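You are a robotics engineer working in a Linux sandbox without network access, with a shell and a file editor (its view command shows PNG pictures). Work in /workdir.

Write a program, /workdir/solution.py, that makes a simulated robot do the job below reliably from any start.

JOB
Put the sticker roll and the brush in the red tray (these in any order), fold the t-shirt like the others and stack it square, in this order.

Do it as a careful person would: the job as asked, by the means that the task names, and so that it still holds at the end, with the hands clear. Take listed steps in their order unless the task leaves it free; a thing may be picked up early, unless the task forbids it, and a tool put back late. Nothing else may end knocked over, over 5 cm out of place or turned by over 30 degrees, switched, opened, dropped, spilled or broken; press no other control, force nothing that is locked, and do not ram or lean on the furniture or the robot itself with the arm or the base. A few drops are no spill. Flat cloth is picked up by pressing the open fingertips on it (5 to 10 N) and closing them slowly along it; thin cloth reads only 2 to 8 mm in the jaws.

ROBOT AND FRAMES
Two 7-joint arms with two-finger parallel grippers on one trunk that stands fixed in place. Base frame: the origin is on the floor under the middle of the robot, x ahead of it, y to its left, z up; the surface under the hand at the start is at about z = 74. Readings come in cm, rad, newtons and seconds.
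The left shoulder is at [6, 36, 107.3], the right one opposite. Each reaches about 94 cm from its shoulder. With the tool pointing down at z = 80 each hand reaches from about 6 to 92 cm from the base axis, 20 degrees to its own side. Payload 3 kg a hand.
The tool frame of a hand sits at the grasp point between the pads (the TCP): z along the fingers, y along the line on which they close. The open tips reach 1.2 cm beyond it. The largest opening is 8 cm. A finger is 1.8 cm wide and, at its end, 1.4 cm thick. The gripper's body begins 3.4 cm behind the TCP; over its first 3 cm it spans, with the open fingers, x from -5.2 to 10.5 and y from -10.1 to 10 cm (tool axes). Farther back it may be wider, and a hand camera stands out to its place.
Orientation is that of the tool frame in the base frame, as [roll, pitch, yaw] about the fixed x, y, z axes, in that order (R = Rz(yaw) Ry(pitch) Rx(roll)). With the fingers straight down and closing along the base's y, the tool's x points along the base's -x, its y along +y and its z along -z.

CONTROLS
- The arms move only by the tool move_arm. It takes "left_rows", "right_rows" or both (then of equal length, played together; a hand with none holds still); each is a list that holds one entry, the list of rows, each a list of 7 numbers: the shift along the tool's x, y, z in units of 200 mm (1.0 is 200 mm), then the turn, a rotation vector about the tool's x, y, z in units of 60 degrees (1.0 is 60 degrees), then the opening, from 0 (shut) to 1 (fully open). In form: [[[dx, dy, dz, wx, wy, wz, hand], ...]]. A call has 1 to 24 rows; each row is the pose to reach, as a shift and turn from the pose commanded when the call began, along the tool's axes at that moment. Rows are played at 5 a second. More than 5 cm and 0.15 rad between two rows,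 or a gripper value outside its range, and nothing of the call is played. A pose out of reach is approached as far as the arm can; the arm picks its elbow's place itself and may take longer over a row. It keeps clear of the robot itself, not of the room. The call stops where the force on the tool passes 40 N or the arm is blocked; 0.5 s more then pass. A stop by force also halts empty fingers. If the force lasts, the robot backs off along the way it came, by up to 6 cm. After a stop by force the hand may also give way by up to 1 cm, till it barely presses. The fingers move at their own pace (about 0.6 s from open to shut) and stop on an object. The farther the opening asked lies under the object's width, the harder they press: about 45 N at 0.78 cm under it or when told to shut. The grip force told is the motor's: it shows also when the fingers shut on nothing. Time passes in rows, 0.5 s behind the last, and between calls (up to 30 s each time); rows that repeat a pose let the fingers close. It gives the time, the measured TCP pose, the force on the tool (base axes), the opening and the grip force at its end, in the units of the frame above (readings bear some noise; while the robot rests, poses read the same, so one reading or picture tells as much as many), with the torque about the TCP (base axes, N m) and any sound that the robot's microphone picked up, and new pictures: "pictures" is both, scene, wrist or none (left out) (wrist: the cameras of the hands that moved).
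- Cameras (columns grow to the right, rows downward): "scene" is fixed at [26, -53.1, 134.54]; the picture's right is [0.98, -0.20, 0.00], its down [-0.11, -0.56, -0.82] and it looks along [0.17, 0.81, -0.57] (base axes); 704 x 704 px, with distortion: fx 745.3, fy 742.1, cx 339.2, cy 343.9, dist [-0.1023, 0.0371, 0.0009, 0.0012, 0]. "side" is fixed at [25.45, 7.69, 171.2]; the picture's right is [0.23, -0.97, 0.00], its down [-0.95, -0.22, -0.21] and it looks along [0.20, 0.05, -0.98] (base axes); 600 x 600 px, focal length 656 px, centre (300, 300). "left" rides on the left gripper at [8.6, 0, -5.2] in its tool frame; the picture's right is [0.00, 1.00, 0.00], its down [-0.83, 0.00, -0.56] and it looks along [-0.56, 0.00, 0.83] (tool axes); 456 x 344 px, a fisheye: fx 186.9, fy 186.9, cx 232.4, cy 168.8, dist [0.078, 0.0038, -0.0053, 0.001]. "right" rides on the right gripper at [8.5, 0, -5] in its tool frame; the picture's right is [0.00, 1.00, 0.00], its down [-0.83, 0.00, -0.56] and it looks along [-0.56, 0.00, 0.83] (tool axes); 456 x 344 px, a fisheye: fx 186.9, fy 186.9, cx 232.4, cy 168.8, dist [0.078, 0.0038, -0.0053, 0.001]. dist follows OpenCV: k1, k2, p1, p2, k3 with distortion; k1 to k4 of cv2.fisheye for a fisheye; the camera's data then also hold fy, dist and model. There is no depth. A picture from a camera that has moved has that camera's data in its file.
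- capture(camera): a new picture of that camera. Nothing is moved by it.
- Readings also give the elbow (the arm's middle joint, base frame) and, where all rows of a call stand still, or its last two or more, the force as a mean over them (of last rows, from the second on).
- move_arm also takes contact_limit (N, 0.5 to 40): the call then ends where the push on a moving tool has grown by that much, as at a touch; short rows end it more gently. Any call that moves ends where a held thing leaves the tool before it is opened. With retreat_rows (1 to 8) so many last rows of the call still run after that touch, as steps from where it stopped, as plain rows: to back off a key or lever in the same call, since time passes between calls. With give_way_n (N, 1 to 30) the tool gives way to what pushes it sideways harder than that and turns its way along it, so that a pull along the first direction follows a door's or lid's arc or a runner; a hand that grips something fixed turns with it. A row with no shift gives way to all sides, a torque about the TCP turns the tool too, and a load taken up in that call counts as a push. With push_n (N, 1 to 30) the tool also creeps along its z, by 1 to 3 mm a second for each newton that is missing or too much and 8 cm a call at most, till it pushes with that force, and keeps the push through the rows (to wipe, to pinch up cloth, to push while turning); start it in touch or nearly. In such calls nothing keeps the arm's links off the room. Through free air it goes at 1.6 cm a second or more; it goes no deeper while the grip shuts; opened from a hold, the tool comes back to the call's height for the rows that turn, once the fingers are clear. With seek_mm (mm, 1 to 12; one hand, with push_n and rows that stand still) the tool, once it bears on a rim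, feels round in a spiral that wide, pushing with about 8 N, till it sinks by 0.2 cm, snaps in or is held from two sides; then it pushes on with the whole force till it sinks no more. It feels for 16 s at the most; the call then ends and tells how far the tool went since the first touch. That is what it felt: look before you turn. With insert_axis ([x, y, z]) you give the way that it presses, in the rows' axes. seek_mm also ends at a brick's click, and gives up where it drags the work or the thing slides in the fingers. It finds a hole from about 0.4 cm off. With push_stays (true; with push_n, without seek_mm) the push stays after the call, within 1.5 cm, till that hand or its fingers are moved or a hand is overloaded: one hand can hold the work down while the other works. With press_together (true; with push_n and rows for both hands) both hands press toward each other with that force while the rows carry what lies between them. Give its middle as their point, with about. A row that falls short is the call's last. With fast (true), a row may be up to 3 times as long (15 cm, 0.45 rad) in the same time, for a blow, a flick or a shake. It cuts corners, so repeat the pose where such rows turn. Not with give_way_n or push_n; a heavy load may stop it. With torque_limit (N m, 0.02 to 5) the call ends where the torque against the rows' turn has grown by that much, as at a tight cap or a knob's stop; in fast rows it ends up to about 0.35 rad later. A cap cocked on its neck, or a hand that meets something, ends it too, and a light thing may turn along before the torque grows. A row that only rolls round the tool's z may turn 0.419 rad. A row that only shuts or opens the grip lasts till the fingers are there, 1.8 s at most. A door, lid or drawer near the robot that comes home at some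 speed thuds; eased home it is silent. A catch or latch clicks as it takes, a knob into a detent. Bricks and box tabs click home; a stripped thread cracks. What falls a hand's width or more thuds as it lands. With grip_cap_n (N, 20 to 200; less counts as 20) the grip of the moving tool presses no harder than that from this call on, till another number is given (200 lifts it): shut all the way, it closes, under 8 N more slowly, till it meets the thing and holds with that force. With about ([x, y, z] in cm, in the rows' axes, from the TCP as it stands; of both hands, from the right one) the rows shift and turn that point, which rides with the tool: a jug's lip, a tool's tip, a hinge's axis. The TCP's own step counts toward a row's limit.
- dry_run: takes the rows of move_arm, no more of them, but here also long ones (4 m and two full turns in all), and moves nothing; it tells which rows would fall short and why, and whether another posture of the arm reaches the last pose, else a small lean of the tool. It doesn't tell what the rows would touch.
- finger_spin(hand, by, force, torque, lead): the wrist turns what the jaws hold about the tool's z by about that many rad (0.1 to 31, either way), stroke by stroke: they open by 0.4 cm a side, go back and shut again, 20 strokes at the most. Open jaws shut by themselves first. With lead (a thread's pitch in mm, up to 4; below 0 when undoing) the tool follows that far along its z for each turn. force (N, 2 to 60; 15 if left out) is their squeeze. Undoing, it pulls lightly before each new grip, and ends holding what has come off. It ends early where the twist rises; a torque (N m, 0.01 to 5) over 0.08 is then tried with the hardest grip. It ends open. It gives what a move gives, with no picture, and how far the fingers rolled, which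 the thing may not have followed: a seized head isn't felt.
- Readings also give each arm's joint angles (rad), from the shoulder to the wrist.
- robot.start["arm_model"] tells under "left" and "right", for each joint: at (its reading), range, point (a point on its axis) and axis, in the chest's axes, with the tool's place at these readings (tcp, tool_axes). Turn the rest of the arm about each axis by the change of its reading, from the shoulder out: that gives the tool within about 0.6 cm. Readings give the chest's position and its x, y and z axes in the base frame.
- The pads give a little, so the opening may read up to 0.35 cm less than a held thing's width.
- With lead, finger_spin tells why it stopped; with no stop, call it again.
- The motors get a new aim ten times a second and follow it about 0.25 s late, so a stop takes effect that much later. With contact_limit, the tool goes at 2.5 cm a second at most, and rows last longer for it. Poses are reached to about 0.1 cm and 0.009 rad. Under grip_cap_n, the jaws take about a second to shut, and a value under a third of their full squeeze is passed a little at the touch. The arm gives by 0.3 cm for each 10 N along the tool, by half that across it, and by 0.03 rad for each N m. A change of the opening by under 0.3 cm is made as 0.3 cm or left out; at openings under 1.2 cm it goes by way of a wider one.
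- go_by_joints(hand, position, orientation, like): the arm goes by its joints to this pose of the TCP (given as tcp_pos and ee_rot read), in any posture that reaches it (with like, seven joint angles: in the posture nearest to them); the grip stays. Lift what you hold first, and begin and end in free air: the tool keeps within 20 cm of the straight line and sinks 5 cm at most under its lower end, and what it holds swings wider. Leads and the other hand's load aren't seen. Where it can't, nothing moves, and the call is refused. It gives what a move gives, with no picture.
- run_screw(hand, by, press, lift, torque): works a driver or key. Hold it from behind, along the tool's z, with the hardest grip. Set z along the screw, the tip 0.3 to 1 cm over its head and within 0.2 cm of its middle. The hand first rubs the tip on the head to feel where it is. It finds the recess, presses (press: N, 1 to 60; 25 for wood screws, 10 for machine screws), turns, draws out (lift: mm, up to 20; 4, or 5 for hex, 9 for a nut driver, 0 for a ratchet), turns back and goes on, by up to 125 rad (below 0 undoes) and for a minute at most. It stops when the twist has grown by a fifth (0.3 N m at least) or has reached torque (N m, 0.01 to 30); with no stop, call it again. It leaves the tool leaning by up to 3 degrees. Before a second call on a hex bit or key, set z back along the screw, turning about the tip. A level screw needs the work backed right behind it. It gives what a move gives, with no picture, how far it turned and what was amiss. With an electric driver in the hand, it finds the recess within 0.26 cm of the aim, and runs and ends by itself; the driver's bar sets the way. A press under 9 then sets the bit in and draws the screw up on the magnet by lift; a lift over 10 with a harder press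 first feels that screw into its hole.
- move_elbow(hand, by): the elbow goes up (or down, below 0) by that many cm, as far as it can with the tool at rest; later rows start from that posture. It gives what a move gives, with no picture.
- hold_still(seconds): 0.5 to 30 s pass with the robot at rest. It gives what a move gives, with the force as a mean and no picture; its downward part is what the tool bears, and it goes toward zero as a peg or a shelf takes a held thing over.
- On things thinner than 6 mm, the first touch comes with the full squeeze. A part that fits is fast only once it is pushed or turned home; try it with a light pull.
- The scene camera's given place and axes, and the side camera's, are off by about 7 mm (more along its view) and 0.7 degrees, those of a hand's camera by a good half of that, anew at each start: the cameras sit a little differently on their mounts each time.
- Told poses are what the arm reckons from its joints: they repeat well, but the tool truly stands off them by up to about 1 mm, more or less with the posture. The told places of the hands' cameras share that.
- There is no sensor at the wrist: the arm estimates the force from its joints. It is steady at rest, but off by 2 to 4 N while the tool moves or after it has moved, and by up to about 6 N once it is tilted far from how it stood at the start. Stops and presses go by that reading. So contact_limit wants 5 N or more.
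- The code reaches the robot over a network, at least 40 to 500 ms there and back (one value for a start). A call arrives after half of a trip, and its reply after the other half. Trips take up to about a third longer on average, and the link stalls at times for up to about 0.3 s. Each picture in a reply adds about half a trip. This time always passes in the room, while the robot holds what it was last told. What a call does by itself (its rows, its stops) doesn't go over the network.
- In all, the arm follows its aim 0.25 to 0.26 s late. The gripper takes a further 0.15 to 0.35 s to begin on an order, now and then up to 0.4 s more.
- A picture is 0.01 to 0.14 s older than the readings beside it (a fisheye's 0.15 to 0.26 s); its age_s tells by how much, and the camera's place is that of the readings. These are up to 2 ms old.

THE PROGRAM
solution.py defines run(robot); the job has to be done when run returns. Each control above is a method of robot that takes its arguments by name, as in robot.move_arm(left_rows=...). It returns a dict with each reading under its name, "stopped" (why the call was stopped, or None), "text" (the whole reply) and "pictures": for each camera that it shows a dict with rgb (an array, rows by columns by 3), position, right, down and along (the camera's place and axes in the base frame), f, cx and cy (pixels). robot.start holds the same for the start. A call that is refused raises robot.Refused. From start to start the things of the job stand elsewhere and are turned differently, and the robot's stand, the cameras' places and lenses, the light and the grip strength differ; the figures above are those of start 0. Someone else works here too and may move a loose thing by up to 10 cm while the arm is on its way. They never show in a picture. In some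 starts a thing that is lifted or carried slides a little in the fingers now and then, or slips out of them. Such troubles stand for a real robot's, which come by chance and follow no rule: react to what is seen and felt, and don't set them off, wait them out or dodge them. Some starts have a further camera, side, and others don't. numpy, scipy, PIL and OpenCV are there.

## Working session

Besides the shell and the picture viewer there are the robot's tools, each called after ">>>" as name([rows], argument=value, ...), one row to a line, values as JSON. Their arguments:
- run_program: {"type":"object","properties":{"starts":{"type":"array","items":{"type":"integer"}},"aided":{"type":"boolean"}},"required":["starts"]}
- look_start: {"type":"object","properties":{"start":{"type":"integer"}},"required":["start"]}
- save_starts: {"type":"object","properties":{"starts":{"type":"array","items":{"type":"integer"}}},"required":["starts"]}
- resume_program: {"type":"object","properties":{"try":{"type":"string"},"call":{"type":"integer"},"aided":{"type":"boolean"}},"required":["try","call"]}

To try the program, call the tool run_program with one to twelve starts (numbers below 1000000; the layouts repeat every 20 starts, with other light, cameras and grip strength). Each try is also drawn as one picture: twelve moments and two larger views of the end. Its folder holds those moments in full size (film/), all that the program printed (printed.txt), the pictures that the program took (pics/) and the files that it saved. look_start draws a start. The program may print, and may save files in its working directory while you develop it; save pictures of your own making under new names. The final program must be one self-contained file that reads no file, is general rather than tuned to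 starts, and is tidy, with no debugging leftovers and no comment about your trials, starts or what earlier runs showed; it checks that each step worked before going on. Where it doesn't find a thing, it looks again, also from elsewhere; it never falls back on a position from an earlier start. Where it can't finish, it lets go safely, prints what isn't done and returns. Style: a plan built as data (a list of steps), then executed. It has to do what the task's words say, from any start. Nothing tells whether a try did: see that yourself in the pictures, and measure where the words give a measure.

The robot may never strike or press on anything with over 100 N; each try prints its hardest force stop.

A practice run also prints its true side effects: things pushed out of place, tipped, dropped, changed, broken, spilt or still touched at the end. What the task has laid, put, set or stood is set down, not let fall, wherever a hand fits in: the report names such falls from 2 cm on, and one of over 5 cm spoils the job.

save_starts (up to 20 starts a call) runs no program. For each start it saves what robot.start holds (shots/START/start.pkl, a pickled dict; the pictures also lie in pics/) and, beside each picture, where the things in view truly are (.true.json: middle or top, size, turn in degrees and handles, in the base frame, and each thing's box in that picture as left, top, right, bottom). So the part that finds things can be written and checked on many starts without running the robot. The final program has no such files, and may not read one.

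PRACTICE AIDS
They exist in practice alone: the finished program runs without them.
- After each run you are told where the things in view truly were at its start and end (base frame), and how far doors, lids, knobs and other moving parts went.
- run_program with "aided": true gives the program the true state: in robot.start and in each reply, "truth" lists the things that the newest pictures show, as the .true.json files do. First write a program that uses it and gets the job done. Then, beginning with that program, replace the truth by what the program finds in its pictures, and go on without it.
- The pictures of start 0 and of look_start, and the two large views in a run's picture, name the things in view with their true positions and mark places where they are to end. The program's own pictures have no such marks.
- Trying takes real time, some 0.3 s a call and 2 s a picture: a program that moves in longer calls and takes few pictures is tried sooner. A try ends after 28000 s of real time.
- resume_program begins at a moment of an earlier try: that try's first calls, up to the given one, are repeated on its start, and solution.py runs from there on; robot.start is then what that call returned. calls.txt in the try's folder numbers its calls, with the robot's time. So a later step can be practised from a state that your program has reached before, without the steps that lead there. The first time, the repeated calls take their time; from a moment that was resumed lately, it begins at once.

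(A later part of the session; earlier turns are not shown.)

View /workdir/runs/030_start275/film.png

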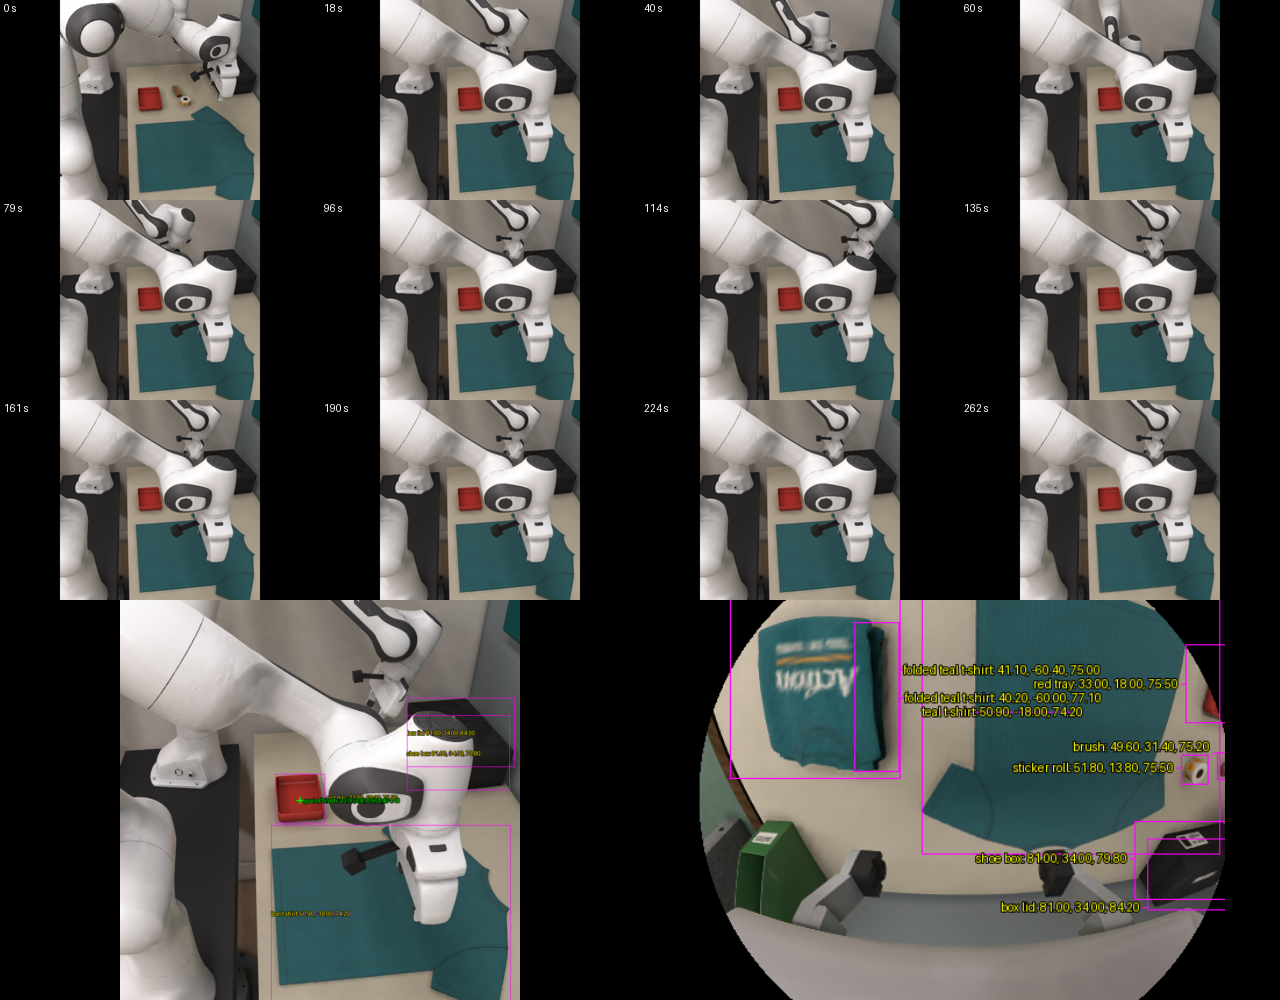

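View /workdir/runs/030_start277/film.png

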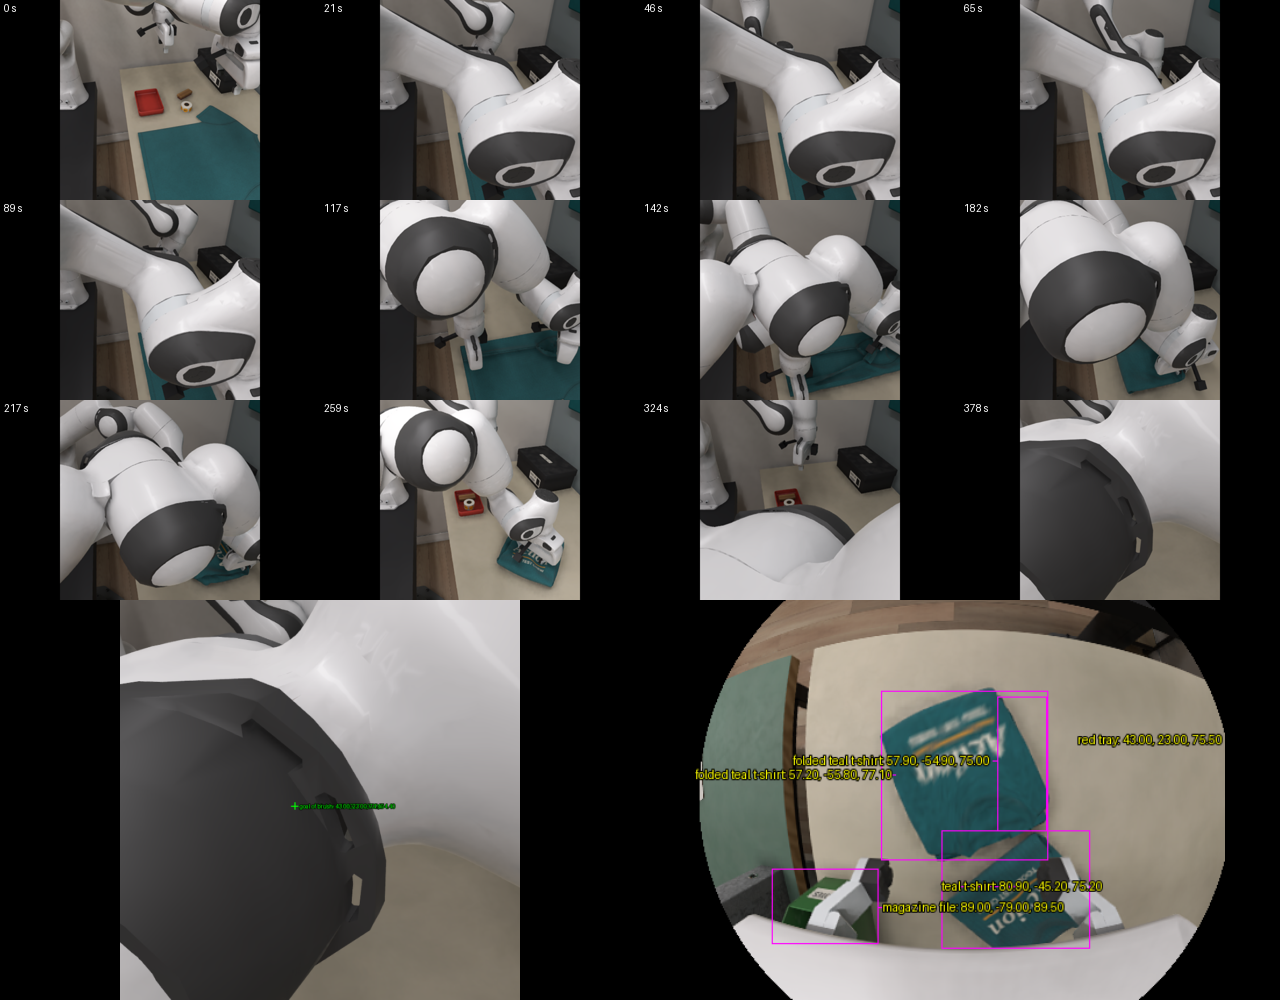

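View /workdir/runs/030_start279/film.png

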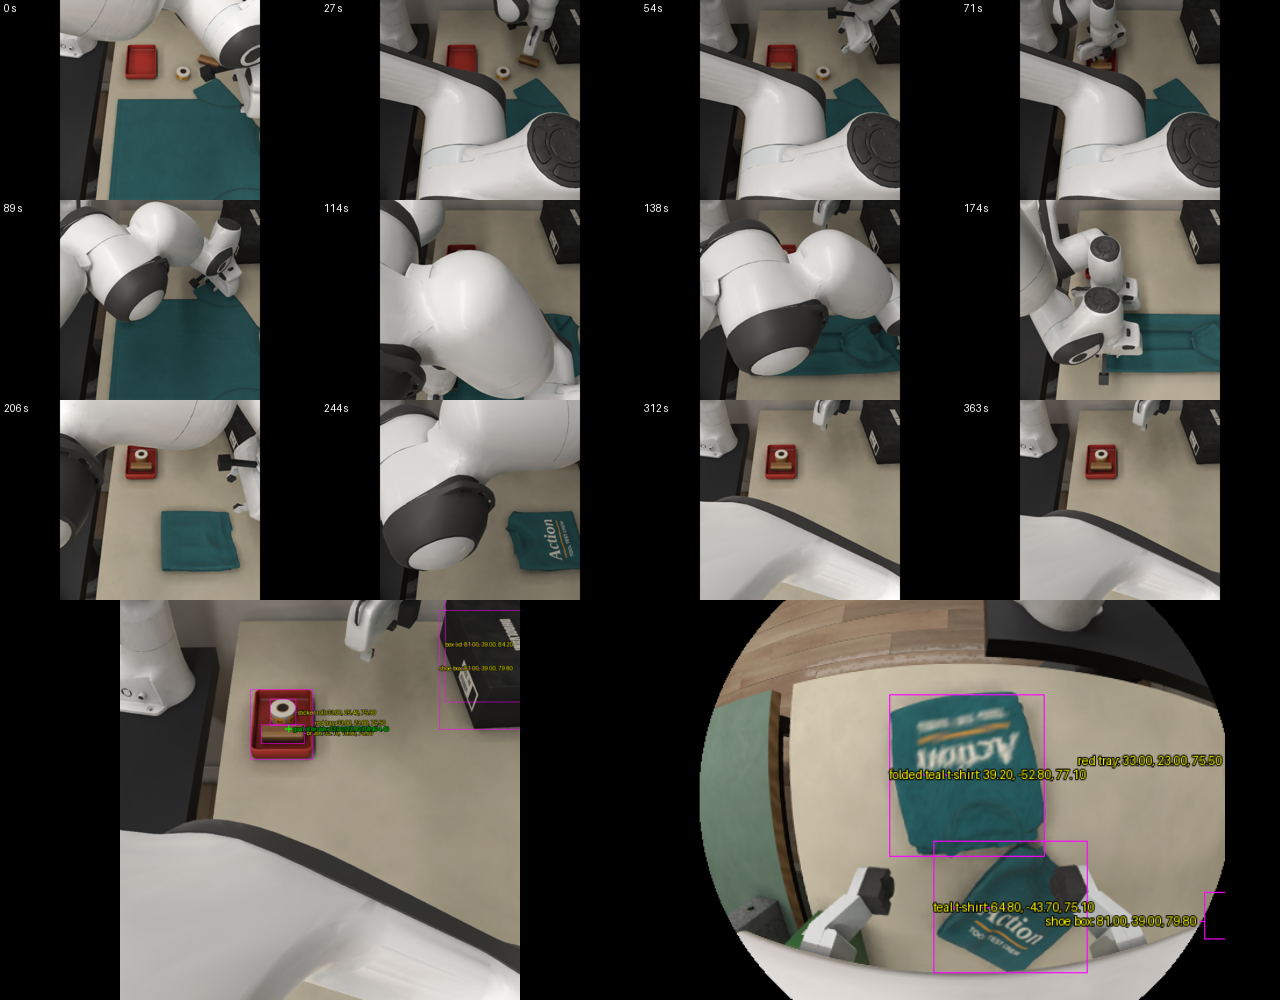

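```bash
cd /workdir; cat src/c_*.py src/d_*.py
```

```text
def find_obstacles(pictures):
    """Points at the feet of tall dark things: large dark patches that no picture shows as table."""
    views = [TopView(picture, TABLE) for picture in pictures]
    points = [np.zeros((0, 2))]
    for view in views:
        points += [outline[::3] for outline in view.outlines(view.dark() & view.clear, 60)]
    points = np.vstack(points)
    for view in views:
        points = points[~view.sample(~grown(~view.table(), 9), points)]
    return points


def find_cloth(picture, near, z=CLOTH):
    """The outline of the piece of cloth that lies at this place."""
    view = TopView(picture, z)
    outlines = [outline for outline in view.outlines(view.teal(), 250) if distance(middle(outline), near) < 18]
    return min(outlines, key=lambda outline: distance(middle(outline), near), default=None)


def find_pile(picture, shirt):
    """The pile of folded shirts, with u toward their collars: the print lies at the other end."""
    view = TopView(picture, PILE - 0.5)
    for outline in view.outlines(view.teal(), 300):
        pile = rectangle(outline)
        ink = view.xy[view.inside(outline, 0.7) & ~view.teal()]
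        if area(outline) < 700 and pile.size[0] < 30 and len(ink) > 100 and distance(pile.origin, shirt) > 15:
            return rectangle(outline, heading(pile.origin - ink.mean(0)))
    return None


def cloth_frame(outline, toward):
    """A frame with its origin in the middle of the straight end (hem or fold) and u toward the collar."""
    hull = cv2.approxPolyDP(cv2.convexHull(outline.astype("f4")), 0.5, True)[:, 0].astype(float)
    sides = np.roll(hull, -1, 0) - hull
    centres, inward = hull + sides / 2, sides[:, ::-1] * [-1, 1]
    inward *= np.sign(np.sum(inward * (middle(outline) - centres), axis=1, keepdims=True))
    end = np.argmax(inward @ unit(toward))
    cloth = Frame(centres[end], nearest(heading(inward[end]), toward))
    for _ in range(3):
        u, v = cloth.local(outline).T
        across = (v[u < 6].max() + v[u < 6].min()) / 2
        flanks = [(u > 3) & (u < min(24, u.max() - 6)) & (side * (v - across) > 4) for side in (LEFT, RIGHT)]
        if min(flank.sum() for flank in flanks) < 30:
            raise Failed("the shirt has no straight sides")
        left, right = (np.polyfit(u[flank], v[flank], 1) for flank in flanks)
        slope, width = (left[0] + right[0]) / 2, np.polyval(left - right, 8)
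        if abs(left[0] - right[0]) > 0.14:    # one side is askew: go by the one that is square to the end
            slope = min(left[0], right[0], key=abs)
        offset = np.polyval(left + right, 8) / 2 - 8 * slope
        start = np.median(u[(u < 4) & (abs(v - offset) < width / 2 - 1.5)])
        angle = cloth.angle + np.degrees(np.arctan(slope))
        cloth = Frame(cloth.world([start, offset]), angle, (u.max() - start, width))
    return cloth


def find_cuff(points, beyond):
    """The two corners of the opening of a sleeve that lies beyond this v; None if there is none."""
    points = points[(points[:, 0] > 20) & (points[:, 1] > beyond)]
    if len(points) < 40:
        return None
    return points[np.argmax(points @ unit(160))], points[np.argmax(points @ unit(80))]


def find_print(picture, outline, z):
    """The orange line on a folded shirt's chest, with u toward the collar: the line lies nearer to the fold."""
    view = TopView(picture, z)
    inside = view.inside(outline, 0.7)
    line = view.xy[inside & (view.r > 1.3 * view.b) & (view.r > view.g)]
    letters = view.xy[inside & (view.r > 0.5) & (view.r < 1.15 * view.b)]
    if len(line) < 40 or len(letters) < 40:
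        return None
    return Frame(line.mean(0), nearest(long_axis(line) + 90, heading(middle(outline) - line.mean(0)), 180))


def creased_area(picture, outline, z):
    """How many square cm of the plain cloth inside the outline are sharply shaded."""
    view = TopView(picture, z)
    shade = np.log(view.g + view.b)
    ink = grown(view.r > 1.6 * np.median(view.r[view.inside(outline)]), 7)
    plain = (view.inside(outline, 1.2) & ~ink).astype("f4")
    fine, coarse = (cv2.GaussianBlur(shade * plain, (0, 0), blur) / (cv2.GaussianBlur(plain, (0, 0), blur) + 1e-6)
                    for blur in (1.5, 9.0))
    return np.sum(plain * (abs(fine - coarse) > 0.07)) / PIXELS ** 2


# ---------------------------------------------------------------- moving

Pose = namedtuple("Pose", "position rotation opening", defaults=(None, None, None))   # None: as before


def tool(yaw, pitch=0.0):
    """Fingers down, closing across the direction `yaw`; the camera stands out against that direction."""
    return turn(UP, yaw) @ turn([0, 1, 0], pitch) @ np.diag([-1.0, 1.0, -1.0])


def yaw_of(hand, rotation):
    return nearest(heading(rotation[:, 1]) - 90, WRIST[hand])


def tips_at(hand, xy, z, rotation, opening=None):
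    """The pose that puts the fingertips there, leaning where the place is very far or very near."""
    way = np.asarray(xy) - SHOULDER[hand]
    reach = np.linalg.norm(way)
    lean = np.clip(3.0 * (reach - FAR), 0, 25) - np.clip(2.4 * (NEAR - reach), 0, 20)
    axis = np.cross(level(way / reach), UP)
    share = axis @ rotation[:, 1]
    if abs(share) > 0.5:    # leaning about the closing line keeps both fingertips level
        axis, lean = rotation[:, 1], np.clip(lean / share, -30, 30)
    rotation = turn(axis, lean) @ rotation
    return Pose(np.array([*xy, z]) - TIP * rotation[:, 2], rotation, opening)


def eye_at(hand, xy, z, yaw=0.0):
    """The pose in which the hand's camera looks down on that place, from as nearly above it as the arm allows."""
    way = np.asarray(xy, float) - SHOULDER[hand]
    place = SHOULDER[hand] + unit(heading(way)) * np.clip(np.linalg.norm(way), 35, 64)
    beyond = max(0, (xy - place) @ unit(yaw))
    rotation = tool(yaw, 28 - heading([z - TABLE, beyond]))
    return Pose(np.array([*place, z]) - rotation @ CAMERA, rotation, OPEN)


def split(hand, pose):
    """A pose as seven numbers that can be blended without taking the wrist past its stop."""
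    yaw = yaw_of(hand, pose.rotation)
    lean = Rotation.from_matrix(tool(yaw).T @ pose.rotation).as_rotvec()
    return np.array([*pose.position, np.radians(yaw), *lean, pose.opening])


def joined(numbers):
    rotation = tool(np.degrees(numbers[3])) @ Rotation.from_rotvec(numbers[4:7]).as_matrix()
    return Pose(numbers[:3], rotation, numbers[7])


class Arms:
    """The robot's controls, in terms of poses in the base frame."""

    def __init__(self, robot):
        self.robot, self.reading = robot, dict(robot.start)
        self.opening = {hand: OPEN for hand in HANDS}
        self.mount = {hand: np.zeros(6) for hand in HANDS}

    def pose(self, hand):
        rotation = Rotation.from_euler("xyz", self.reading[hand + "_ee_rot"]).as_matrix()
        return Pose(np.array(self.reading[hand + "_tcp_pos"], float), rotation, self.opening[hand])

    def tips(self, hand):
        pose = self.pose(hand)
        return pose.position + TIP * pose.rotation[:, 2]

    def width(self, hand):
        return self.reading[hand + "_gripper_width"]

    def shifted(self, hand, by, opening=None):
        return Pose(self.pose(hand).position + by, None, opening)

    def picture(self, hand):
        return remounted(self.robot.capture(camera=hand)["pictures"][hand], self.mount[hand])

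    def play(self, poses, **options):
        """One call of move_arm, with a row for each pose. Returns why it was stopped, if it was."""
        for hand, way in poses.items():
            here, axes, _ = self.pose(hand)
            options[hand + "_rows"] = [[np.r_[axes.T @ (pose.position - here) / 20,
                                              Rotation.from_matrix(axes.T @ pose.rotation).as_rotvec() * 3 / np.pi,
                                              np.clip(pose.opening / OPEN, 0, 1)].tolist() for pose in way]]
        self.reading.update(self.robot.move_arm(**options))
        self.opening.update({hand: way[-1].opening for hand, way in poses.items()})
        return self.reading["stopped"]

    def rows(self, ways, step):
        """The ways of the hands, played together, in steps short enough for a row."""
        last = {hand: self.pose(hand) for hand in ways}
        rows = {hand: [] for hand in ways}
        for k in range(max(map(len, ways.values()))):
            legs = {}
            for hand, way in ways.items():
                goal = Pose(*(old if new is None else new for old, new in zip(last[hand], way[min(k, len(way) - 1)])))
                legs[hand] = split(hand, last[hand]), split(hand, goal) - split(hand, last[hand])
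                last[hand] = goal
            count = max(max(np.linalg.norm(change[:3]) / step, (abs(change[3]) + np.linalg.norm(change[4:7])) / 0.145)
                        for _, change in legs.values())
            count = max(1, int(np.ceil(count - 0.02)))
            for hand, (start, change) in legs.items():
                rows[hand] += [joined(start + change * (n + 1) / count) for n in range(count)]
        return rows

    def move(self, ways, step=4.5, **options):
        """Take each hand through its poses. With a contact limit, tell whether there was a contact."""
        ways = {hand: way if isinstance(way, list) else [way] for hand, way in ways.items()}
        for _ in range(12):
            rows = self.rows(ways, step)
            turned = np.max([[abs(yaw_of(hand, pose.rotation) - yaw_of(hand, way[0].rotation)) for pose in way]
                             for hand, way in rows.items()], axis=0)
            count = min(24, int(np.sum(np.maximum.accumulate(turned) < 150)))
            stopped = self.play({hand: way[:count] for hand, way in rows.items()}, **options)
            if stopped and "contact_limit" in options:
                return True
            if stopped:
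                raise Failed(f"the arm was stopped ({stopped})")
            ways = {hand: way[count:] for hand, way in rows.items()}
            if not any(ways.values()):
                return False
        raise Failed("the arm does not get there")

    def reach(self, ways, step=4.5):
        """Move, and make sure that the hands have arrived."""
        goals = {hand: way[-1] if isinstance(way, list) else way for hand, way in ways.items()}
        for attempt in (ways, goals):
            self.move(attempt, step)
            if all(np.linalg.norm(self.pose(hand).position - goal.position) < 1.0 for hand, goal in goals.items()):
                return
        raise Failed("a hand does not reach its place")

    def part(self):
        """If the hands stand close together, lift them and take each to its own side."""
        if distance(self.tips("left"), self.tips("right")) < 36:
            lifts = {hand: UP * max(0, CLEAR - self.tips(hand)[2]) for hand in HANDS}
            self.move({hand: [self.shifted(hand, lifts[hand]), self.shifted(hand, lifts[hand] + [0, 11 * side, 0])]
                       for hand, side in zip(HANDS, (LEFT, RIGHT))})

    def travel(self, goals):
        """Go to poses by way of a height at which the hands clear everything low."""
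        ways = {}
        for hand, goal in goals.items():
            tips = self.tips(hand)
            upright = tool(yaw_of(hand, self.pose(hand).rotation))
            rise = tips_at(hand, tips[:2], CLEAR, upright) if tips[2] < CLEAR - 1 else Pose()
            above = goal._replace(position=goal.position + UP * max(0, CLEAR + TIP - goal.position[2]))
            ways[hand] = [rise, above, goal]
        self.move(ways)
        for hand in goals:
            self.raise_elbow(hand)

    def raise_elbow(self, hand):
        """Keep the elbow over the line from shoulder to wrist, clear of the walls and the other arm."""
        position, rotation, _ = self.pose(hand)
        arm = Frame(SHOULDER[hand], heading((position - 21 * rotation[:, 2])[:2] - SHOULDER[hand]))
        if abs(arm.local(self.reading[hand + "_elbow"])[1]) > 6:
            self.reading.update(self.robot.move_elbow(hand=hand, by=10))

    def look(self, hand, xy, z, yaw=0.0, **others):
        self.travel({hand: eye_at(hand, xy, z, yaw), **others})
        return self.picture(hand)
```

```bash
cd /workdir; cat src/e_*.py src/g_*.py
```

```text
# ---------------------------------------------------------------- the survey

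class Job:
    """What has been found out so far."""

    def __init__(self, robot):
        self.arms = Arms(robot)
        self.places = {}          # where the tray and the small things were last seen
        self.obstacles = None
        self.front = None         # what shows nearer to the robot than this is the floor
        self.shirt = None         # the frame of the shirt as it lies now
        self.outline = None       # its outline
        self.flat = None          # the length and width of its body before folding
        self.pile = None
        self.collar = None        # how far left of the pile's middle the collar lies, and ought to lie


def survey(job):
    """Look over the table with both hands, which also tells how their cameras are mounted."""
    arms, pictures = job.arms, {hand: [] for hand in HANDS}
    arms.mount = {hand: np.zeros(6) for hand in HANDS}
    for lookouts in SURVEY:
        arms.travel({hand: eye_at(hand, *lookouts[hand]) for hand in HANDS})
        for hand in HANDS:
            pictures[hand].append(arms.picture(hand))
    for hand in HANDS:
        arms.mount[hand] = mount_error(pictures[hand])
        pictures[hand] = [remounted(picture, arms.mount[hand]) for picture in pictures[hand]]
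    view = TopView(pictures["right"][-1], CLOTH)
    outlines = view.outlines(view.teal(), 1000)
    if not outlines:
        raise Failed("no shirt lies spread on the table")
    job.shirt = cloth_frame(outlines[0], 0)
    job.flat = job.shirt.size
    job.front = job.shirt.origin[0] - 3
    for picture in reversed(pictures["left"]):
        note_things(job, picture)
    obstacles = find_obstacles(pictures["left"])
    job.obstacles = obstacles[obstacles[:, 0] > job.front + 6]
    job.pile = next(filter(None, (find_pile(picture, middle(outlines[0])) for picture in pictures["right"])), None)
    arms.travel({"right": PARK["right"]})


# ---------------------------------------------------------------- the tray

FINDERS = {"tray": find_tray, "brush": find_brush, "roll": find_roll}
GRASP = TABLE + 0.8       # height of the fingertips on a thing that stands on the table
FLOOR = 0.4               # the tray's floor lies this far over the table
CARRY = 6.0               # a thing carried this high clears the tray's rim even if it sags in the fingers
HAND_SHAPE = np.vstack([grid(np.linspace(-3.3, 3.3, 3), np.linspace(-10.1, 10.1, 11)),
                        grid(np.linspace(-12.0, 5.2, 9), np.linspace(-3.5, 3.5, 3))])


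def see_thing(job, name, picture):
    return next((place for place in FINDERS[name](picture) if place.origin[0] > job.front), None)


def note_things(job, picture):
    """Return the names of the things in view. Keep the places of those seen from above, new or moved."""
    found = {name: place for name in FINDERS for place in [see_thing(job, name, picture)] if place}
    for name, place in found.items():
        moved = name not in job.places or distance(place.origin, job.places[name].origin) > 1.8
        if moved or distance(place.origin, picture["position"]) < 10:
            job.places[name] = place
    return set(found)


def locate(job, name):
    """Find a thing and measure it from straight above."""
    arms, lookouts = job.arms, [(job.shirt.world(beside), z, yaw) for beside, z, yaw in SEARCH]
    known = name in job.places
    for _ in range(len(lookouts) + 4):
        if known:
            expected = job.places[name].origin
            known = name in note_things(job, arms.look("left", expected, 102))
            if known and distance(job.places[name].origin, expected) < 3.0:
                return job.places[name]
        elif lookouts:
            known = name in note_things(job, arms.look("left", *lookouts.pop(0)))
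    raise Failed(f"the {name} is not to be seen")


def is_round(place):
    return place.size[0] == place.size[1]


def gap_to(place, points):
    """How far the points keep from a thing."""
    if is_round(place):
        return np.linalg.norm(points - place.origin, axis=1).min() - place.size[0] / 2
    return place.outside(points).min()


def contour(place):
    if is_round(place):
        return place.origin + unit(np.arange(0, 360, 20)) * place.size[0] / 2
    return place.world(grid(np.linspace(-0.5, 0.5, 7), (-0.5, 0.5)) * place.size)


def fingers(jaws, opening):
    """The corners of both fingers, up to the height of the things on the table."""
    inner, outer = opening / 2, opening / 2 + 2.1
    return jaws.world(grid((-0.9, 0.9), (-outer, -inner, inner, outer)))


def in_tray(job, name):
    return job.places["tray"].outside(contour(job.places[name])).max() < -0.2


def plan_grasp(job, name, opening):
    """Where the jaws go: across the thing and near its middle, with room for the fingers and the hand."""
    place = job.places[name]
    if is_round(place):
        options = [(place.origin, yaw, 0.0) for yaw in range(-130, 51, 10)]
    else:
        shifts = place.size[0] * np.array([0, -0.14, 0.14, -0.28, 0.28])
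        options = [(place.world([shift, 0]), nearest(place.angle + way, WRIST["left"]) + twist,
                    0.3 * abs(shift) + 0.05 * abs(twist))
                   for way in (0, 180) for shift in shifts for twist in (0, -7, 7, -14, 14)]
    tall = cKDTree(job.obstacles) if len(job.obstacles) else None

    def cost(option):
        jaws = Frame(*option[:2])
        tips = fingers(jaws, opening)
        gaps = [gap_to(job.places[other], tips) for other in job.places if other not in (name, "tray")]
        gaps.append(abs(job.places["tray"].outside(tips)).min())
        room = tall.query(jaws.world(HAND_SHAPE))[0].min() if tall else np.inf
        wrist = abs(jaws.angle + 40)
        return option[2] + 2 * max(0, 1.2 - min(gaps)) + 2 * max(0, 2.5 - room) + 0.002 * wrist + max(0, wrist - 125)

    return Frame(*min(options, key=cost)[:2])


def plan_slot(job, name, jaws):
    """Where the jaws set the thing down: at one end of the tray, leaving the other end to the other thing."""
    tray, held = job.places["tray"], job.places[name]
    others = [job.places[other] for other in job.places if other not in (name, "tray") and in_tray(job, other)]
    offset = [jaws.local(held.origin)[0], 0]
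    turns = range(0, 360, 15) if is_round(held) else (90, 270)
    shifts = np.linspace(-4, 4, 17) if others else (-3.1, 3.1)
    options = [Frame(tray.world([u, 0]), nearest(tray.angle + angle, WRIST["left"]), held.size)
               for u in shifts for angle in turns]

    def grip(slot):
        return Frame(slot.world(np.negative(offset)), slot.angle)

    def cost(slot):
        points = np.vstack([contour(slot), fingers(grip(slot), held.size[1] + 1.0)])
        gap = min([-0.6 - tray.outside(points).max()] + [gap_to(other, points) for other in others])
        near = max(0, NEAR - distance(slot.origin, SHOULDER["left"]))
        return -min(gap, 1.2) + 0.02 * near + 0.001 * abs(slot.angle - jaws.angle) + max(0, abs(slot.angle + 40) - 110)

    return grip(min(options, key=cost))


def jaws_at(jaws, z, opening=None):
    return tips_at("left", jaws.origin, z, tool(jaws.angle), opening)


def holds(job):
    return job.arms.width("left") > 1.5


def pick_up(job, name):
    """Grasp the thing, following it if it is moved meanwhile. Returns the frame of the jaws."""
    arms = job.arms
    for attempt in range(4):
        place = job.places[name]
        opening = min(OPEN, place.size[1] + 3.0)
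        jaws = plan_grasp(job, name, opening)
        (arms.travel if attempt == 0 else arms.reach)({"left": jaws_at(jaws, TABLE + 9, opening)})
        seen = see_thing(job, name, arms.picture("left"))
        if seen is None:
            raise Failed(f"the {name} is no longer under the hand")
        if distance(seen.origin, place.origin) < 0.9 and abs(nearest(seen.angle - place.angle, 0, 180)) < 12:
            break
        job.places[name] = seen
    else:
        raise Failed(f"the {name} does not stay in one place")
    height = GRASP + FLOOR * (job.places["tray"].outside(place.origin) < 0)
    arms.reach({"left": jaws_at(jaws, TABLE + 4.2)})
    if arms.move({"left": jaws_at(jaws, height)}, step=0.4, contact_limit=7):
        raise Failed("the fingers meet something on their way down")
    arms.move({"left": [Pose(opening=width) for width in np.linspace(opening, place.size[1] - 0.6, 6)]
               + [Pose(opening=0.0)] * 3})
    if not holds(job):
        raise Failed(f"the {name} is not in the fingers")
    return jaws


def lower(job, jaws, floor):
    """Lower the thing till it bears on something. Returns how much earlier than expected that was."""
    overs = (*np.arange(CARRY - 1.6, 0.9, -0.4), *np.arange(0.8, -0.5, -0.2))
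    job.arms.move({"left": [jaws_at(jaws, GRASP + floor + over) for over in overs]}, contact_limit=6)
    return job.arms.tips("left")[2] - GRASP - floor


def put_in_tray(job, name):
    """Carry the thing into the tray. If something is in its way there, put it back to start afresh."""
    arms, jaws = job.arms, pick_up(job, name)
    slot = plan_slot(job, name, jaws)
    try:
        arms.reach({"left": [jaws_at(jaws, GRASP + CARRY), jaws_at(slot, GRASP + CARRY)]}, step=2.5)
        if holds(job) and lower(job, slot, FLOOR) > 1.7 and holds(job):
            arms.reach({"left": [jaws_at(slot, GRASP + CARRY), jaws_at(jaws, GRASP + CARRY)]}, step=2.5)
            lower(job, jaws, 0.0)
    finally:
        job.places[name] = Frame(arms.tips("left")[:2], 0, job.places[name].size)
    arms.move({"left": [arms.shifted("left", 0.1 * UP)] + [Pose(opening=max(arms.width("left"), 2.4) + 1.2)] * 5})
    arms.move({"left": arms.shifted("left", 6 * UP)}, step=2.0)


def lies_in_tray(job, name):
    locate(job, "tray")
    locate(job, name)
    return in_tray(job, name)


# ---------------------------------------------------------------- the plan

# Places and turns from which the hand cameras look: (x, y), z and yaw.
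SURVEY = [{"left": ((58, 20), 120, 0), "right": ((52, -48), 118, 0)},
          {"left": ((44, 12), 108, -100), "right": ((46, -36), 112, 120)},
          {"left": ((40, 20), 104, 0), "right": ((57, -20), 120, 0)}]
# The same for a search beside the shirt, the places being in the shirt's frame.
SEARCH = [((22, 40), 114, 0), ((16, 48), 106, -60), ((34, 34), 108, 0), ((30, 50), 108, 0), ((14, 22), 108, 0)]
PILE_SEARCH = [(46, -36), (46, -50), (60, -42)]
PARK = {"left": tips_at("left", (50, 21), TABLE + 23, tool(-30), OPEN),
        "right": tips_at("right", (46, -38), TABLE + 26, tool(0), OPEN)}


def clear_hands(job):
    job.arms.travel(PARK)


def give_up(arms):
    """Lower whatever the hands hold till it rests, let go and lift the hands."""
    for hand in HANDS:
        try:
            arms.move({hand: [Pose()] * 4})    # fingers that have just lost their hold shut meanwhile
            if arms.opening[hand] == 0 and arms.width(hand) > HELD:
                down = arms.shifted(hand, UP * min(0, GRASP - arms.tips(hand)[2]))
                arms.move({hand: down}, step=0.5, contact_limit=6)
                arms.move({hand: [Pose(opening=min(OPEN, arms.width(hand) + 2))] * 5})
            arms.move({hand: arms.shifted(hand, UP * max(0, CLEAR - arms.tips(hand)[2]))})
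            arms.raise_elbow(hand)
        except (Failed, arms.robot.Refused) as trouble:
            print(f"The {hand} hand could not be freed: {trouble}")
    try:
        arms.part()
    except (Failed, arms.robot.Refused) as trouble:
        print(f"The hands could not be parted: {trouble}")


# A step acts till its check passes, so many times at most. A step without a check verifies itself.
# If a step that is not vital stays unfinished, the plan goes on.
Step = namedtuple("Step", "name action check arguments tries vital", defaults=(None, (), 3, True))
PLAN = [
    Step("look over the table", survey),
    Step("put the brush in the tray", put_in_tray, lies_in_tray, ("brush",), tries=7),
    Step("put the sticker roll in the tray", put_in_tray, lies_in_tray, ("roll",), tries=7),
    Step("fold the left side in", fold_side, side_is_in, (LEFT,)),
    Step("fold the right side in", fold_side, side_is_in, (RIGHT,)),
    Step("bring the hem within reach", slide_away, hem_is_in_reach, vital=False),
    Step("fold the shirt in half", fold_in_half, is_halved),
    Step("turn it face up", turn_over, is_face_up),
    Step("measure the pile", see_pile),
    Step("line the shirt up behind the pile", line_up, is_lined_up, vital=False),
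    Step("draw it onto the pile", stack, is_stacked),
    Step("smooth it", smooth, tries=2, vital=False),
    Step("square it on the pile", square_up, is_square, tries=2, vital=False),
    Step("clear the hands", clear_hands),
]


def carry_out(job, step):
    """Tell whether the step got done."""
    for attempt in range(step.tries + 1):
        try:
            if step.check and step.check(job, *step.arguments):
                return True
            if attempt < step.tries:
                step.action(job, *step.arguments)
                if not step.check:
                    return True
        except Exception as trouble:    # a refusal or a senseless picture also spoils only this try
            print(f"Trying to {step.name}: {trouble}")
            give_up(job.arms)
    return False


def run(robot):
    job, undone = Job(robot), []
    for index, step in enumerate(PLAN):
        if not carry_out(job, step):
            undone += PLAN[index:] if step.vital else [step]
            if step.vital:
                give_up(job.arms)
                break
    print("Not done: " + "; ".join(step.name for step in undone) if undone else "Done")
```

```bash
cd /workdir; cat src/f_*.py
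```

```text
# ---------------------------------------------------------------- handling cloth

# The inner finger lands `depth` inside the edge. With a tilt, the outer finger is the lower one and scoops.
Pinch = namedtuple("Pinch", "edge outward rotation opening depth tilt")
HELD = 0.06           # jaws that read less than this hold no cloth
TAUT = 0.5            # each hand pulls an edge taut by this much
LAYER = 0.28          # thickness of the flat shirt
STUB = 2.1            # a pinched edge falls this far beyond the fingers
STROKE = 0.45         # fingers that stroke an edge flat pass this far over the cloth
ROLL_OVER = 15.0      # the fold is lifted this high to turn the shirt over
GAP = 4.5             # between the pile and the folded shirt that is lined up behind it
DRAW = 2.8            # the fold is drawn across the pile this far over its top
ASIDE = 0.5           # it is taken this far left of its middle, for the shirt to trail straight
PULL = 2.0            # a smoothing finger draws the cloth this far
SPREADS = [(-5.5, 4.3, 30), (6.5, 3.7, 0)]    # where it does so: u and v on the pile, and the slant toward the fold
COLLAR = 17.0         # from the print's line to the collar's edge
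SLACK = 0.8           # a collar that is drawn sideways lags by this much


def pinch(arms, pinches, thickness=0.3, push=7):
    """Press the open fingers on the cloth and close them along it, the inner finger staying where it is."""
    def over(hand, height):
        edge, outward, rotation, opening, depth, tilt = pinches[hand]
        rotation = turn(np.cross(UP, level(outward)), tilt * (height < 3)) @ rotation
        return tips_at(hand, edge - outward * (depth - opening / 2), TABLE + thickness + height, rotation, opening)

    arms.travel({hand: over(hand, 5) for hand in pinches})
    for _ in range(3):
        arms.reach({hand: [over(hand, height) for height in (2.5, 1.6, 0.7, 0.3)] for hand in pinches})
        arms.play({hand: [arms.pose(hand)] * 5 for hand in pinches}, push_n=push)
        count = int(np.ceil(4 + 1.1 * max(grip.opening for grip in pinches.values())))
        closing = {}
        for hand, grip in pinches.items():
            position, rotation, opening = arms.pose(hand)
            closing[hand] = [Pose(position - level(grip.outward) * opening / 2 * min(1, k / count), rotation,
                                  opening * max(0, 1 - (k + 1) / count)) for k in range(count + 2)]
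        arms.play(closing, push_n=push)
        pinches = {hand: grip._replace(opening=grip.opening + 1, depth=grip.depth + 1)
                   for hand, grip in pinches.items() if not HELD < arms.width(hand) < 1.6}
        if not pinches:
            return
        arms.move({hand: [Pose(opening=grip.opening), arms.shifted(hand, 2.5 * UP)] for hand, grip in pinches.items()})
    raise Failed("the fingers take up no cloth")


def carry_cloth(arms, ways):
    """Carry pinched cloth, trying the grip on the first stretch, from where it can still be laid back."""
    arms.move({hand: way[:1] for hand, way in ways.items()}, step=3.0)
    if min(arms.width(hand) for hand in ways) < HELD:
        raise Failed("the cloth has slipped out of the fingers")
    arms.move({hand: way[1:] for hand, way in ways.items()}, step=3.0)


def let_go(arms, strokes, opening):
    """Open the hands and stroke the pinched edges flat with the trailing fingers, each along its way at its height."""
    arms.move({hand: Pose(opening=opening) for hand in strokes})
    ways = {}
    for hand, (way, z) in strokes.items():
        rotation = tool(yaw_of(hand, arms.pose(hand).rotation))
        ways[hand] = [tips_at(hand, arms.tips(hand)[:2] + way * length, z + STROKE + height, rotation)
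                      for length, height in ((-0.6, 0), (-0.6, 0), (5, 0), (6, 2), (6, 8))]
    arms.move(ways, step=1.8)
    arms.part()


def slide(arms, frames, top, opening):
    """Press the right hand's open fingers on cloth and take it along through the frames."""
    twist = nearest(0, WRIST["right"] - (frames[0].angle + frames[-1].angle) / 2, 180)

    def pose(frame, z):
        return tips_at("right", frame.origin, z, tool(frame.angle + twist), opening)

    arms.travel({"right": pose(frames[0], top + 3)})
    arms.reach({"right": pose(frames[0], top + 0.3)}, step=1.0)
    arms.play({"right": [arms.pose("right")] * 8}, push_n=5)
    z = arms.tips("right")[2]
    way = [pose(Frame(a.origin + share * (b.origin - a.origin), a.angle + share * (b.angle - a.angle)), z)
           for a, b in zip(frames, frames[1:]) for share in np.linspace(0, 1, 9)[1:]]
    arms.move({"right": way + way[-1:]}, step=2.0, push_n=5)
    arms.move({"right": arms.shifted("right", 6 * UP)})


class BothHands:
    """Two hands side by side at the corners of the near end of a piece of cloth, closing along its length."""

    def __init__(self, arms, cloth, inset):
        self.arms, self.cloth = arms, cloth
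        self.across = {"left": cloth.size[1] / 2 - inset, "right": inset - cloth.size[1] / 2}
        self.rotation = {"left": tool(cloth.angle - 90), "right": tool(cloth.angle + 90)}

    def pose(self, hand, u, z, apart, opening=None):
        v = self.across[hand] + apart * np.sign(self.across[hand])
        return tips_at(hand, self.cloth.world([u, v]), z, self.rotation[hand], opening)

    def pinch(self, thickness, opening, depth, tilt):
        """Take the edge at u = 0. The hands turn while they are still well apart."""
        self.arms.travel({hand: self.pose(hand, 10, CLEAR + 4, 11, opening) for hand in HANDS})
        pinch(self.arms, {hand: Pinch(self.cloth.world([0, self.across[hand]]), -self.cloth.axes[0],
                                      self.rotation[hand], opening, depth, tilt) for hand in HANDS}, thickness)

    def ways(self, path):
        """The ways that take the edge through (u, height) points, holding it taut."""
        return {hand: [self.pose(hand, u, TABLE + height, TAUT * min(1, height / 8 + (k > 0)))
                       for k, (u, height) in enumerate(path)] for hand in HANDS}

    def let_go(self, opening):
        let_go(self.arms, {hand: (self.cloth.axes[0], TABLE + 5.4 * LAYER) for hand in HANDS}, opening)


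# ---------------------------------------------------------------- folding

def centre(cloth):
    return Frame(cloth.world([cloth.size[0] / 2, 0]), cloth.angle, cloth.size)


def see_shirt(job):
    """Measure the shirt from above, or else from higher up. Returns the print, if that shows."""
    near = centre(job.shirt).origin
    z, height = (CLOTH, 118) if job.shirt.size[0] > 0.7 * job.flat[0] else (TABLE + 1.0, 110)
    for shift, rise in (((0, 0), 0), ((-6, -8), 6), ((-6, 8), 6)):
        picture = job.arms.look("right", near + shift, height + rise, left=PARK["left"])
        outline = find_cloth(picture, near, z)
        if outline is not None:
            chest = find_print(picture, outline, z)
            job.outline, job.shirt = outline, cloth_frame(outline, (chest or job.shirt).angle)
            return chest
    raise Failed("the shirt is not to be seen")


def fold_line(job, side):
    """How far from the shirt's axis a side is folded, so that both folds leave the pile's width. The left is first."""
    wanted = np.clip(job.pile.size[1] + 1.0 if job.pile else 0, 0.56 * job.flat[1], 0.58 * job.flat[1])
    kept = (job.flat[1] + wanted) / 2 + 0.4 if side == LEFT else wanted + 0.3
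    return kept - job.shirt.size[1] / 2


def side_grips(job, side):
    """Where each hand takes what still lies beyond the fold line: a place on the shirt and the edge's slant."""
    points, line, grips = job.shirt.local(job.outline) * [1, side], fold_line(job, side), {}
    hem = points[abs(points[:, 0] - 2.6) < 1, 1].max(initial=0)
    if hem > line + 4.5:
        grips["left"] = np.array([2.6, hem]), 0.0
    cuff = find_cuff(points, max(line + 4.5, job.shirt.size[1] / 2 + 2))
    if cuff is not None:
        grips["right"] = cuff[0] + (0.6 if side == LEFT else 0.7) * (cuff[1] - cuff[0]), heading(cuff[1] - cuff[0])
    return grips


def side_is_in(job, side):
    see_shirt(job)
    return not side_grips(job, side)


def fold_side(job, side):
    """Fold one side in: the left hand takes the hem's corner and the right hand the cuff."""
    arms, body, grips = job.arms, job.shirt, side_grips(job, side)
    short = -32 - body.world([0, -body.size[1] / 2])[1]    # the left hand has to reach the right side later
    drag = np.clip(short - 2, 2, 10) if side == LEFT and short > 0.5 and len(grips) == 2 else 0.0
    under = {"left": 0.0, "right": 0.9 if side == RIGHT else 0.0}    # the second sleeve lands on the first
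    pitch = {"left": 10 if side == RIGHT and body.origin[0] < 28 else 0, "right": 0}    # to clear the trunk

    def place(u, v):
        return body.world([u, side * v])

    def outward(slant):
        return unit(body.angle + side * (slant + 90))

    def rotation(hand, slant):
        return tool(body.angle + side * slant, pitch[hand])

    pinch(arms, {hand: Pinch(place(*edge), outward(slant), rotation(hand, slant), 3.0, 3.3, 0)
                 for hand, (edge, slant) in grips.items()})
    ways = {}
    for hand, (_, slant) in grips.items():
        u, v = body.local(arms.tips(hand)) * [1, side]
        line = fold_line(job, side) + 1.1 * (hand == "right")    # a sleeve pulls the shoulder in
        path = [(v + k * (drag + 1), min(3.6, 7 * k), 0) for k in (0.25, 0.5, 0.75, 1.0) if drag]
        for angle in range(60 if drag else 15, 181, 15):
            across, up = (v - line) * unit(angle)
            path.append((drag + line + across, 0.85 * up + (1.4 + under[hand]) * angle / 180, angle / 180))
        ways[hand] = [tips_at(hand, place(u, at), CLOTH + height, rotation(hand, slant * (1 - 2 * done)))
                      for at, height, done in path]
    carry_cloth(arms, ways)
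    job.shirt = Frame(place(0, drag), body.angle, body.size)
    let_go(arms, {hand: (-outward(-slant), TABLE + 3 * LAYER + 0.4 * under[hand])
                  for hand, (_, slant) in grips.items()}, 3.2)


def hem_distance(strip, by):
    """From the right shoulder to the hem's corner, were the strip slid away by so much."""
    return distance(strip.world([by, 2 - strip.size[1] / 2]), SHOULDER["right"])


def hem_is_in_reach(job):
    see_shirt(job)
    return hem_distance(job.shirt, 0) > NEAR - 0.4


def slide_away(job):
    """Slide the strip away from the robot by its collar."""
    strip = job.shirt
    by = np.interp(NEAR + 1.0, [hem_distance(strip, by) for by in range(15)], range(15))
    slide(job.arms, [Frame(strip.world([strip.size[0] - 3.4 + u, 0]), strip.angle) for u in (0, by)], CLOTH, 4.0)


def far_end(picture, strip):
    """Where the middle of the strip's collar end lies while its hem is held up, in the strip's frame."""
    view = TopView(picture, CLOTH + 0.3, 60)
    u, v = strip.local(view.xy[opened(view.teal())]).T
    lying = (abs(v) < 8) & (u < strip.size[0] + 2)
    if lying.sum() < 500:
        raise Failed("the shirt's other end is not to be seen")
    end = u[lying].max()
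    across = v[(abs(v) < 15) & (u > end - 10) & (u < end - 5)]
    return end, np.clip(np.percentile(across, [2, 98]).mean(), -2, 2)


def is_halved(job):
    see_shirt(job)
    return job.shirt.size[0] < 0.62 * job.flat[0]


def fold_in_half(job):
    """Lift the hem, which draws the collar nearer, see where the collar lies and lay the hem on it."""
    arms, strip, hands = job.arms, job.shirt, BothHands(job.arms, job.shirt, 3.2)
    length, width = strip.size
    if length < 0.9 * job.flat[0] or not 0.48 < width / job.flat[1] < 0.7:
        raise Failed(f"the shirt is no smooth strip: it measures {length:.0f} by {width:.0f} cm")
    hands.pinch(0.7, 4.2, 3.4, 6)
    carry_cloth(arms, hands.ways([(3.2, 3.3), (0, 0.55 * length), (0, 0.55 * length)]))
    end, aside = far_end(arms.picture("right"), strip)
    fold, radius = end - length / 2, length / 2 - 3.2
    hands.cloth = Frame(strip.world([0, aside]), strip.angle)
    arc = [(fold + radius * ahead, 2.0 * angle / 90 + 0.9 * radius * up ** 1.3)
           for angle in (15, 30, 45, 60, 70, 80, 86, 90) for up, ahead in [abs(unit(angle))]]
    arms.move(hands.ways([(fold - 4, 0.95 * radius), *arc]), step=3.0)
    job.shirt = Frame(strip.world([fold, aside]), strip.angle, (length / 2, width))
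    hands.let_go(3.6)


def is_face_up(job):
    return see_shirt(job) is not None


def turn_over(job):
    """Take the folded shirt by its fold and roll it over, away from the robot: it lands face up."""
    folded, hands = job.shirt, BothHands(job.arms, job.shirt, 2.4)
    back = -6.0    # drawn back first, it stays within reach
    end = back + 2 * folded.size[0] - ROLL_OVER + 1
    hands.pinch(0.9, 4.5, 3.6, 5)
    carry_cloth(job.arms, hands.ways([(3.0, 3.0), (back + 2, 0.75 * ROLL_OVER), (back, ROLL_OVER),
                                      (end - 0.9 * ROLL_OVER - 2, ROLL_OVER), (end, 1.9)]))
    job.shirt = Frame(folded.world([end + STUB, 0]), folded.angle + 180, folded.size)
    hands.let_go(4.0)


# ---------------------------------------------------------------- stacking

def see_pile(job):
    """Measure the pile from straight above."""
    lookouts = [job.shirt.origin * [0, 1] + beside for beside in PILE_SEARCH]
    pile = job.pile
    for _ in range(len(lookouts) + 2):
        if pile is None and not lookouts:
            break
        above = pile.origin if pile else lookouts.pop(0)
        pile = find_pile(job.arms.look("right", above, 110, left=PARK["left"]), centre(job.shirt).origin)
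        if pile and distance(pile.origin, above) < 3:
            job.pile = pile
            return
    raise Failed("the pile is not to be seen")


def lining_up(job):
    """Where the fingers press on the folded shirt, and where that spot has to go."""
    pile, folded, press = job.pile, job.shirt, job.shirt.size[0] / 2 - 3
    return (Frame(folded.world([press, 0]), nearest(folded.angle, pile.angle)),
            Frame(pile.world([pile.size[0] / 2 + GAP + press, 0]), pile.angle))


def is_lined_up(job):
    see_pile(job)
    see_shirt(job)
    start, end = lining_up(job)
    return distance(start.origin, end.origin) < 1.5 and abs(start.angle - end.angle) < 4


def line_up(job):
    """Turn and slide the folded shirt on the table till it lies behind the pile, its fold toward it."""
    start, end = lining_up(job)
    detour = [Frame(start.origin - [4, 0], end.angle), Frame(end.world([0, 23]), end.angle)]
    slide(job.arms, [start, *detour * (distance(start.origin, end.origin) > 23), end], TABLE + 1.3, OPEN)
    job.shirt = Frame(end.world([3 - job.shirt.size[0] / 2, 0]), end.angle, job.shirt.size)


def see_stack(job):
    """The picture of the pile from above, and the outline of all cloth there."""
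    picture = job.arms.look("right", job.pile.origin, 108, left=PARK["left"])
    outline = find_cloth(picture, job.pile.origin, PILE + 1.2)
    if outline is None:
        raise Failed("the pile is not to be seen")
    return picture, outline


def is_stacked(job):
    """No cloth is left where the folded shirt lay, and none hangs far off the pile."""
    picture, outline = see_stack(job)
    view = TopView(picture, TABLE + 1.0)
    left_behind = view.sample(view.teal(), job.shirt.world(grid(range(2, 10), range(-6, 7)))).mean()
    return left_behind < 0.3 and job.pile.outside(outline).max() < 6


def stack(job):
    """Take the folded shirt by its fold and draw it straight onto the pile."""
    arms, pile = job.arms, job.pile
    if see_shirt(job) is None or job.shirt.size[0] > 0.62 * job.flat[0]:
        raise Failed("the folded shirt does not lie by itself, face up")
    folded = job.shirt
    grip = Pinch(folded.world([0, ASIDE]), -folded.axes[0], tool(folded.angle + 90), 4.5, 3.4, 5)
    pinch(arms, {"right": grip}, 0.9, push=8)
    start, edge = pile.local(arms.tips("right"))[0], pile.size[0] / 2
    path = ((start - 0.5, TABLE + 3.5), (edge + 4, PILE + 3), (edge - 3.5, PILE + 3),
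            (edge - 6.5, PILE + DRAW), (STUB - edge - 0.3, PILE + DRAW))
    carry_cloth(arms, {"right": [tips_at("right", pile.world([u, ASIDE]), z, tool(pile.angle + 90)) for u, z in path]})
    let_go(arms, {"right": (-pile.axes[0], PILE + 5 * LAYER)}, 4.5)


def spread(arms, jaws, side):
    """Press both fingers on the top of the pile; one holds the cloth while the other draws it to that side."""
    def pose(z, apart=0.0):
        return tips_at("right", jaws.world([0, side * apart / 2]), z, tool(jaws.angle), OPEN - PULL + apart)

    arms.reach({"right": pose(PILE + 5.5)})
    arms.reach({"right": pose(PILE + 1.9)}, step=1.2)
    arms.play({"right": [arms.pose("right")] * 6}, push_n=4)
    z = arms.tips("right")[2]
    arms.play({"right": [pose(z, min(apart, PULL)) for apart in np.linspace(0, 1.3 * PULL, 10)]}, push_n=4)
    arms.move({"right": arms.shifted("right", 4.5 * UP)}, step=2.0)


def smooth(job):
    """Draw the pleats that carrying has left out toward the sides."""
    for u, v, slant in SPREADS:
        for side in (RIGHT, LEFT):
            spread(job.arms, Frame(job.pile.world([u, side * v]), job.pile.angle + side * slant), side)
    creased = creased_area(*see_stack(job), PILE + 1.2)
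    if creased > 24:
        raise Failed(f"{creased:.0f} square cm of the top are still creased")


def is_square(job):
    """The shirt lies face up and keeps to the pile's edges, with its collar in the middle of the stack."""
    pile, (picture, outline) = job.pile, see_stack(job)
    chest = find_print(picture, outline, PILE + 1.2)
    if chest is None:
        raise Failed("the shirt's print does not show")
    u, v = pile.local(outline).T
    now, wanted = pile.local(chest.world([COLLAR, 0]))[1], (v[u > 2].max() + v[u > 2].min()) / 2
    job.collar = now, wanted
    return abs(now - wanted) < 1.2 and pile.outside(outline).max() < 2.8


def square_up(job):
    """Press on the shirt near the side that its collar has to go to, and turn it about the middle of its fold."""
    pile, (now, wanted) = job.pile, job.collar
    side, fold = np.sign(wanted - now), pile.world([-pile.size[0] / 2, 0])
    turns = [Frame(fold, pile.angle + heading([pile.size[0], v])) for v in (now, wanted + SLACK * side)]
    slide(job.arms, [Frame(shirt.world([14.2, 7 * side]), shirt.angle + 90) for shirt in turns], PILE + 1.6, OPEN)
```

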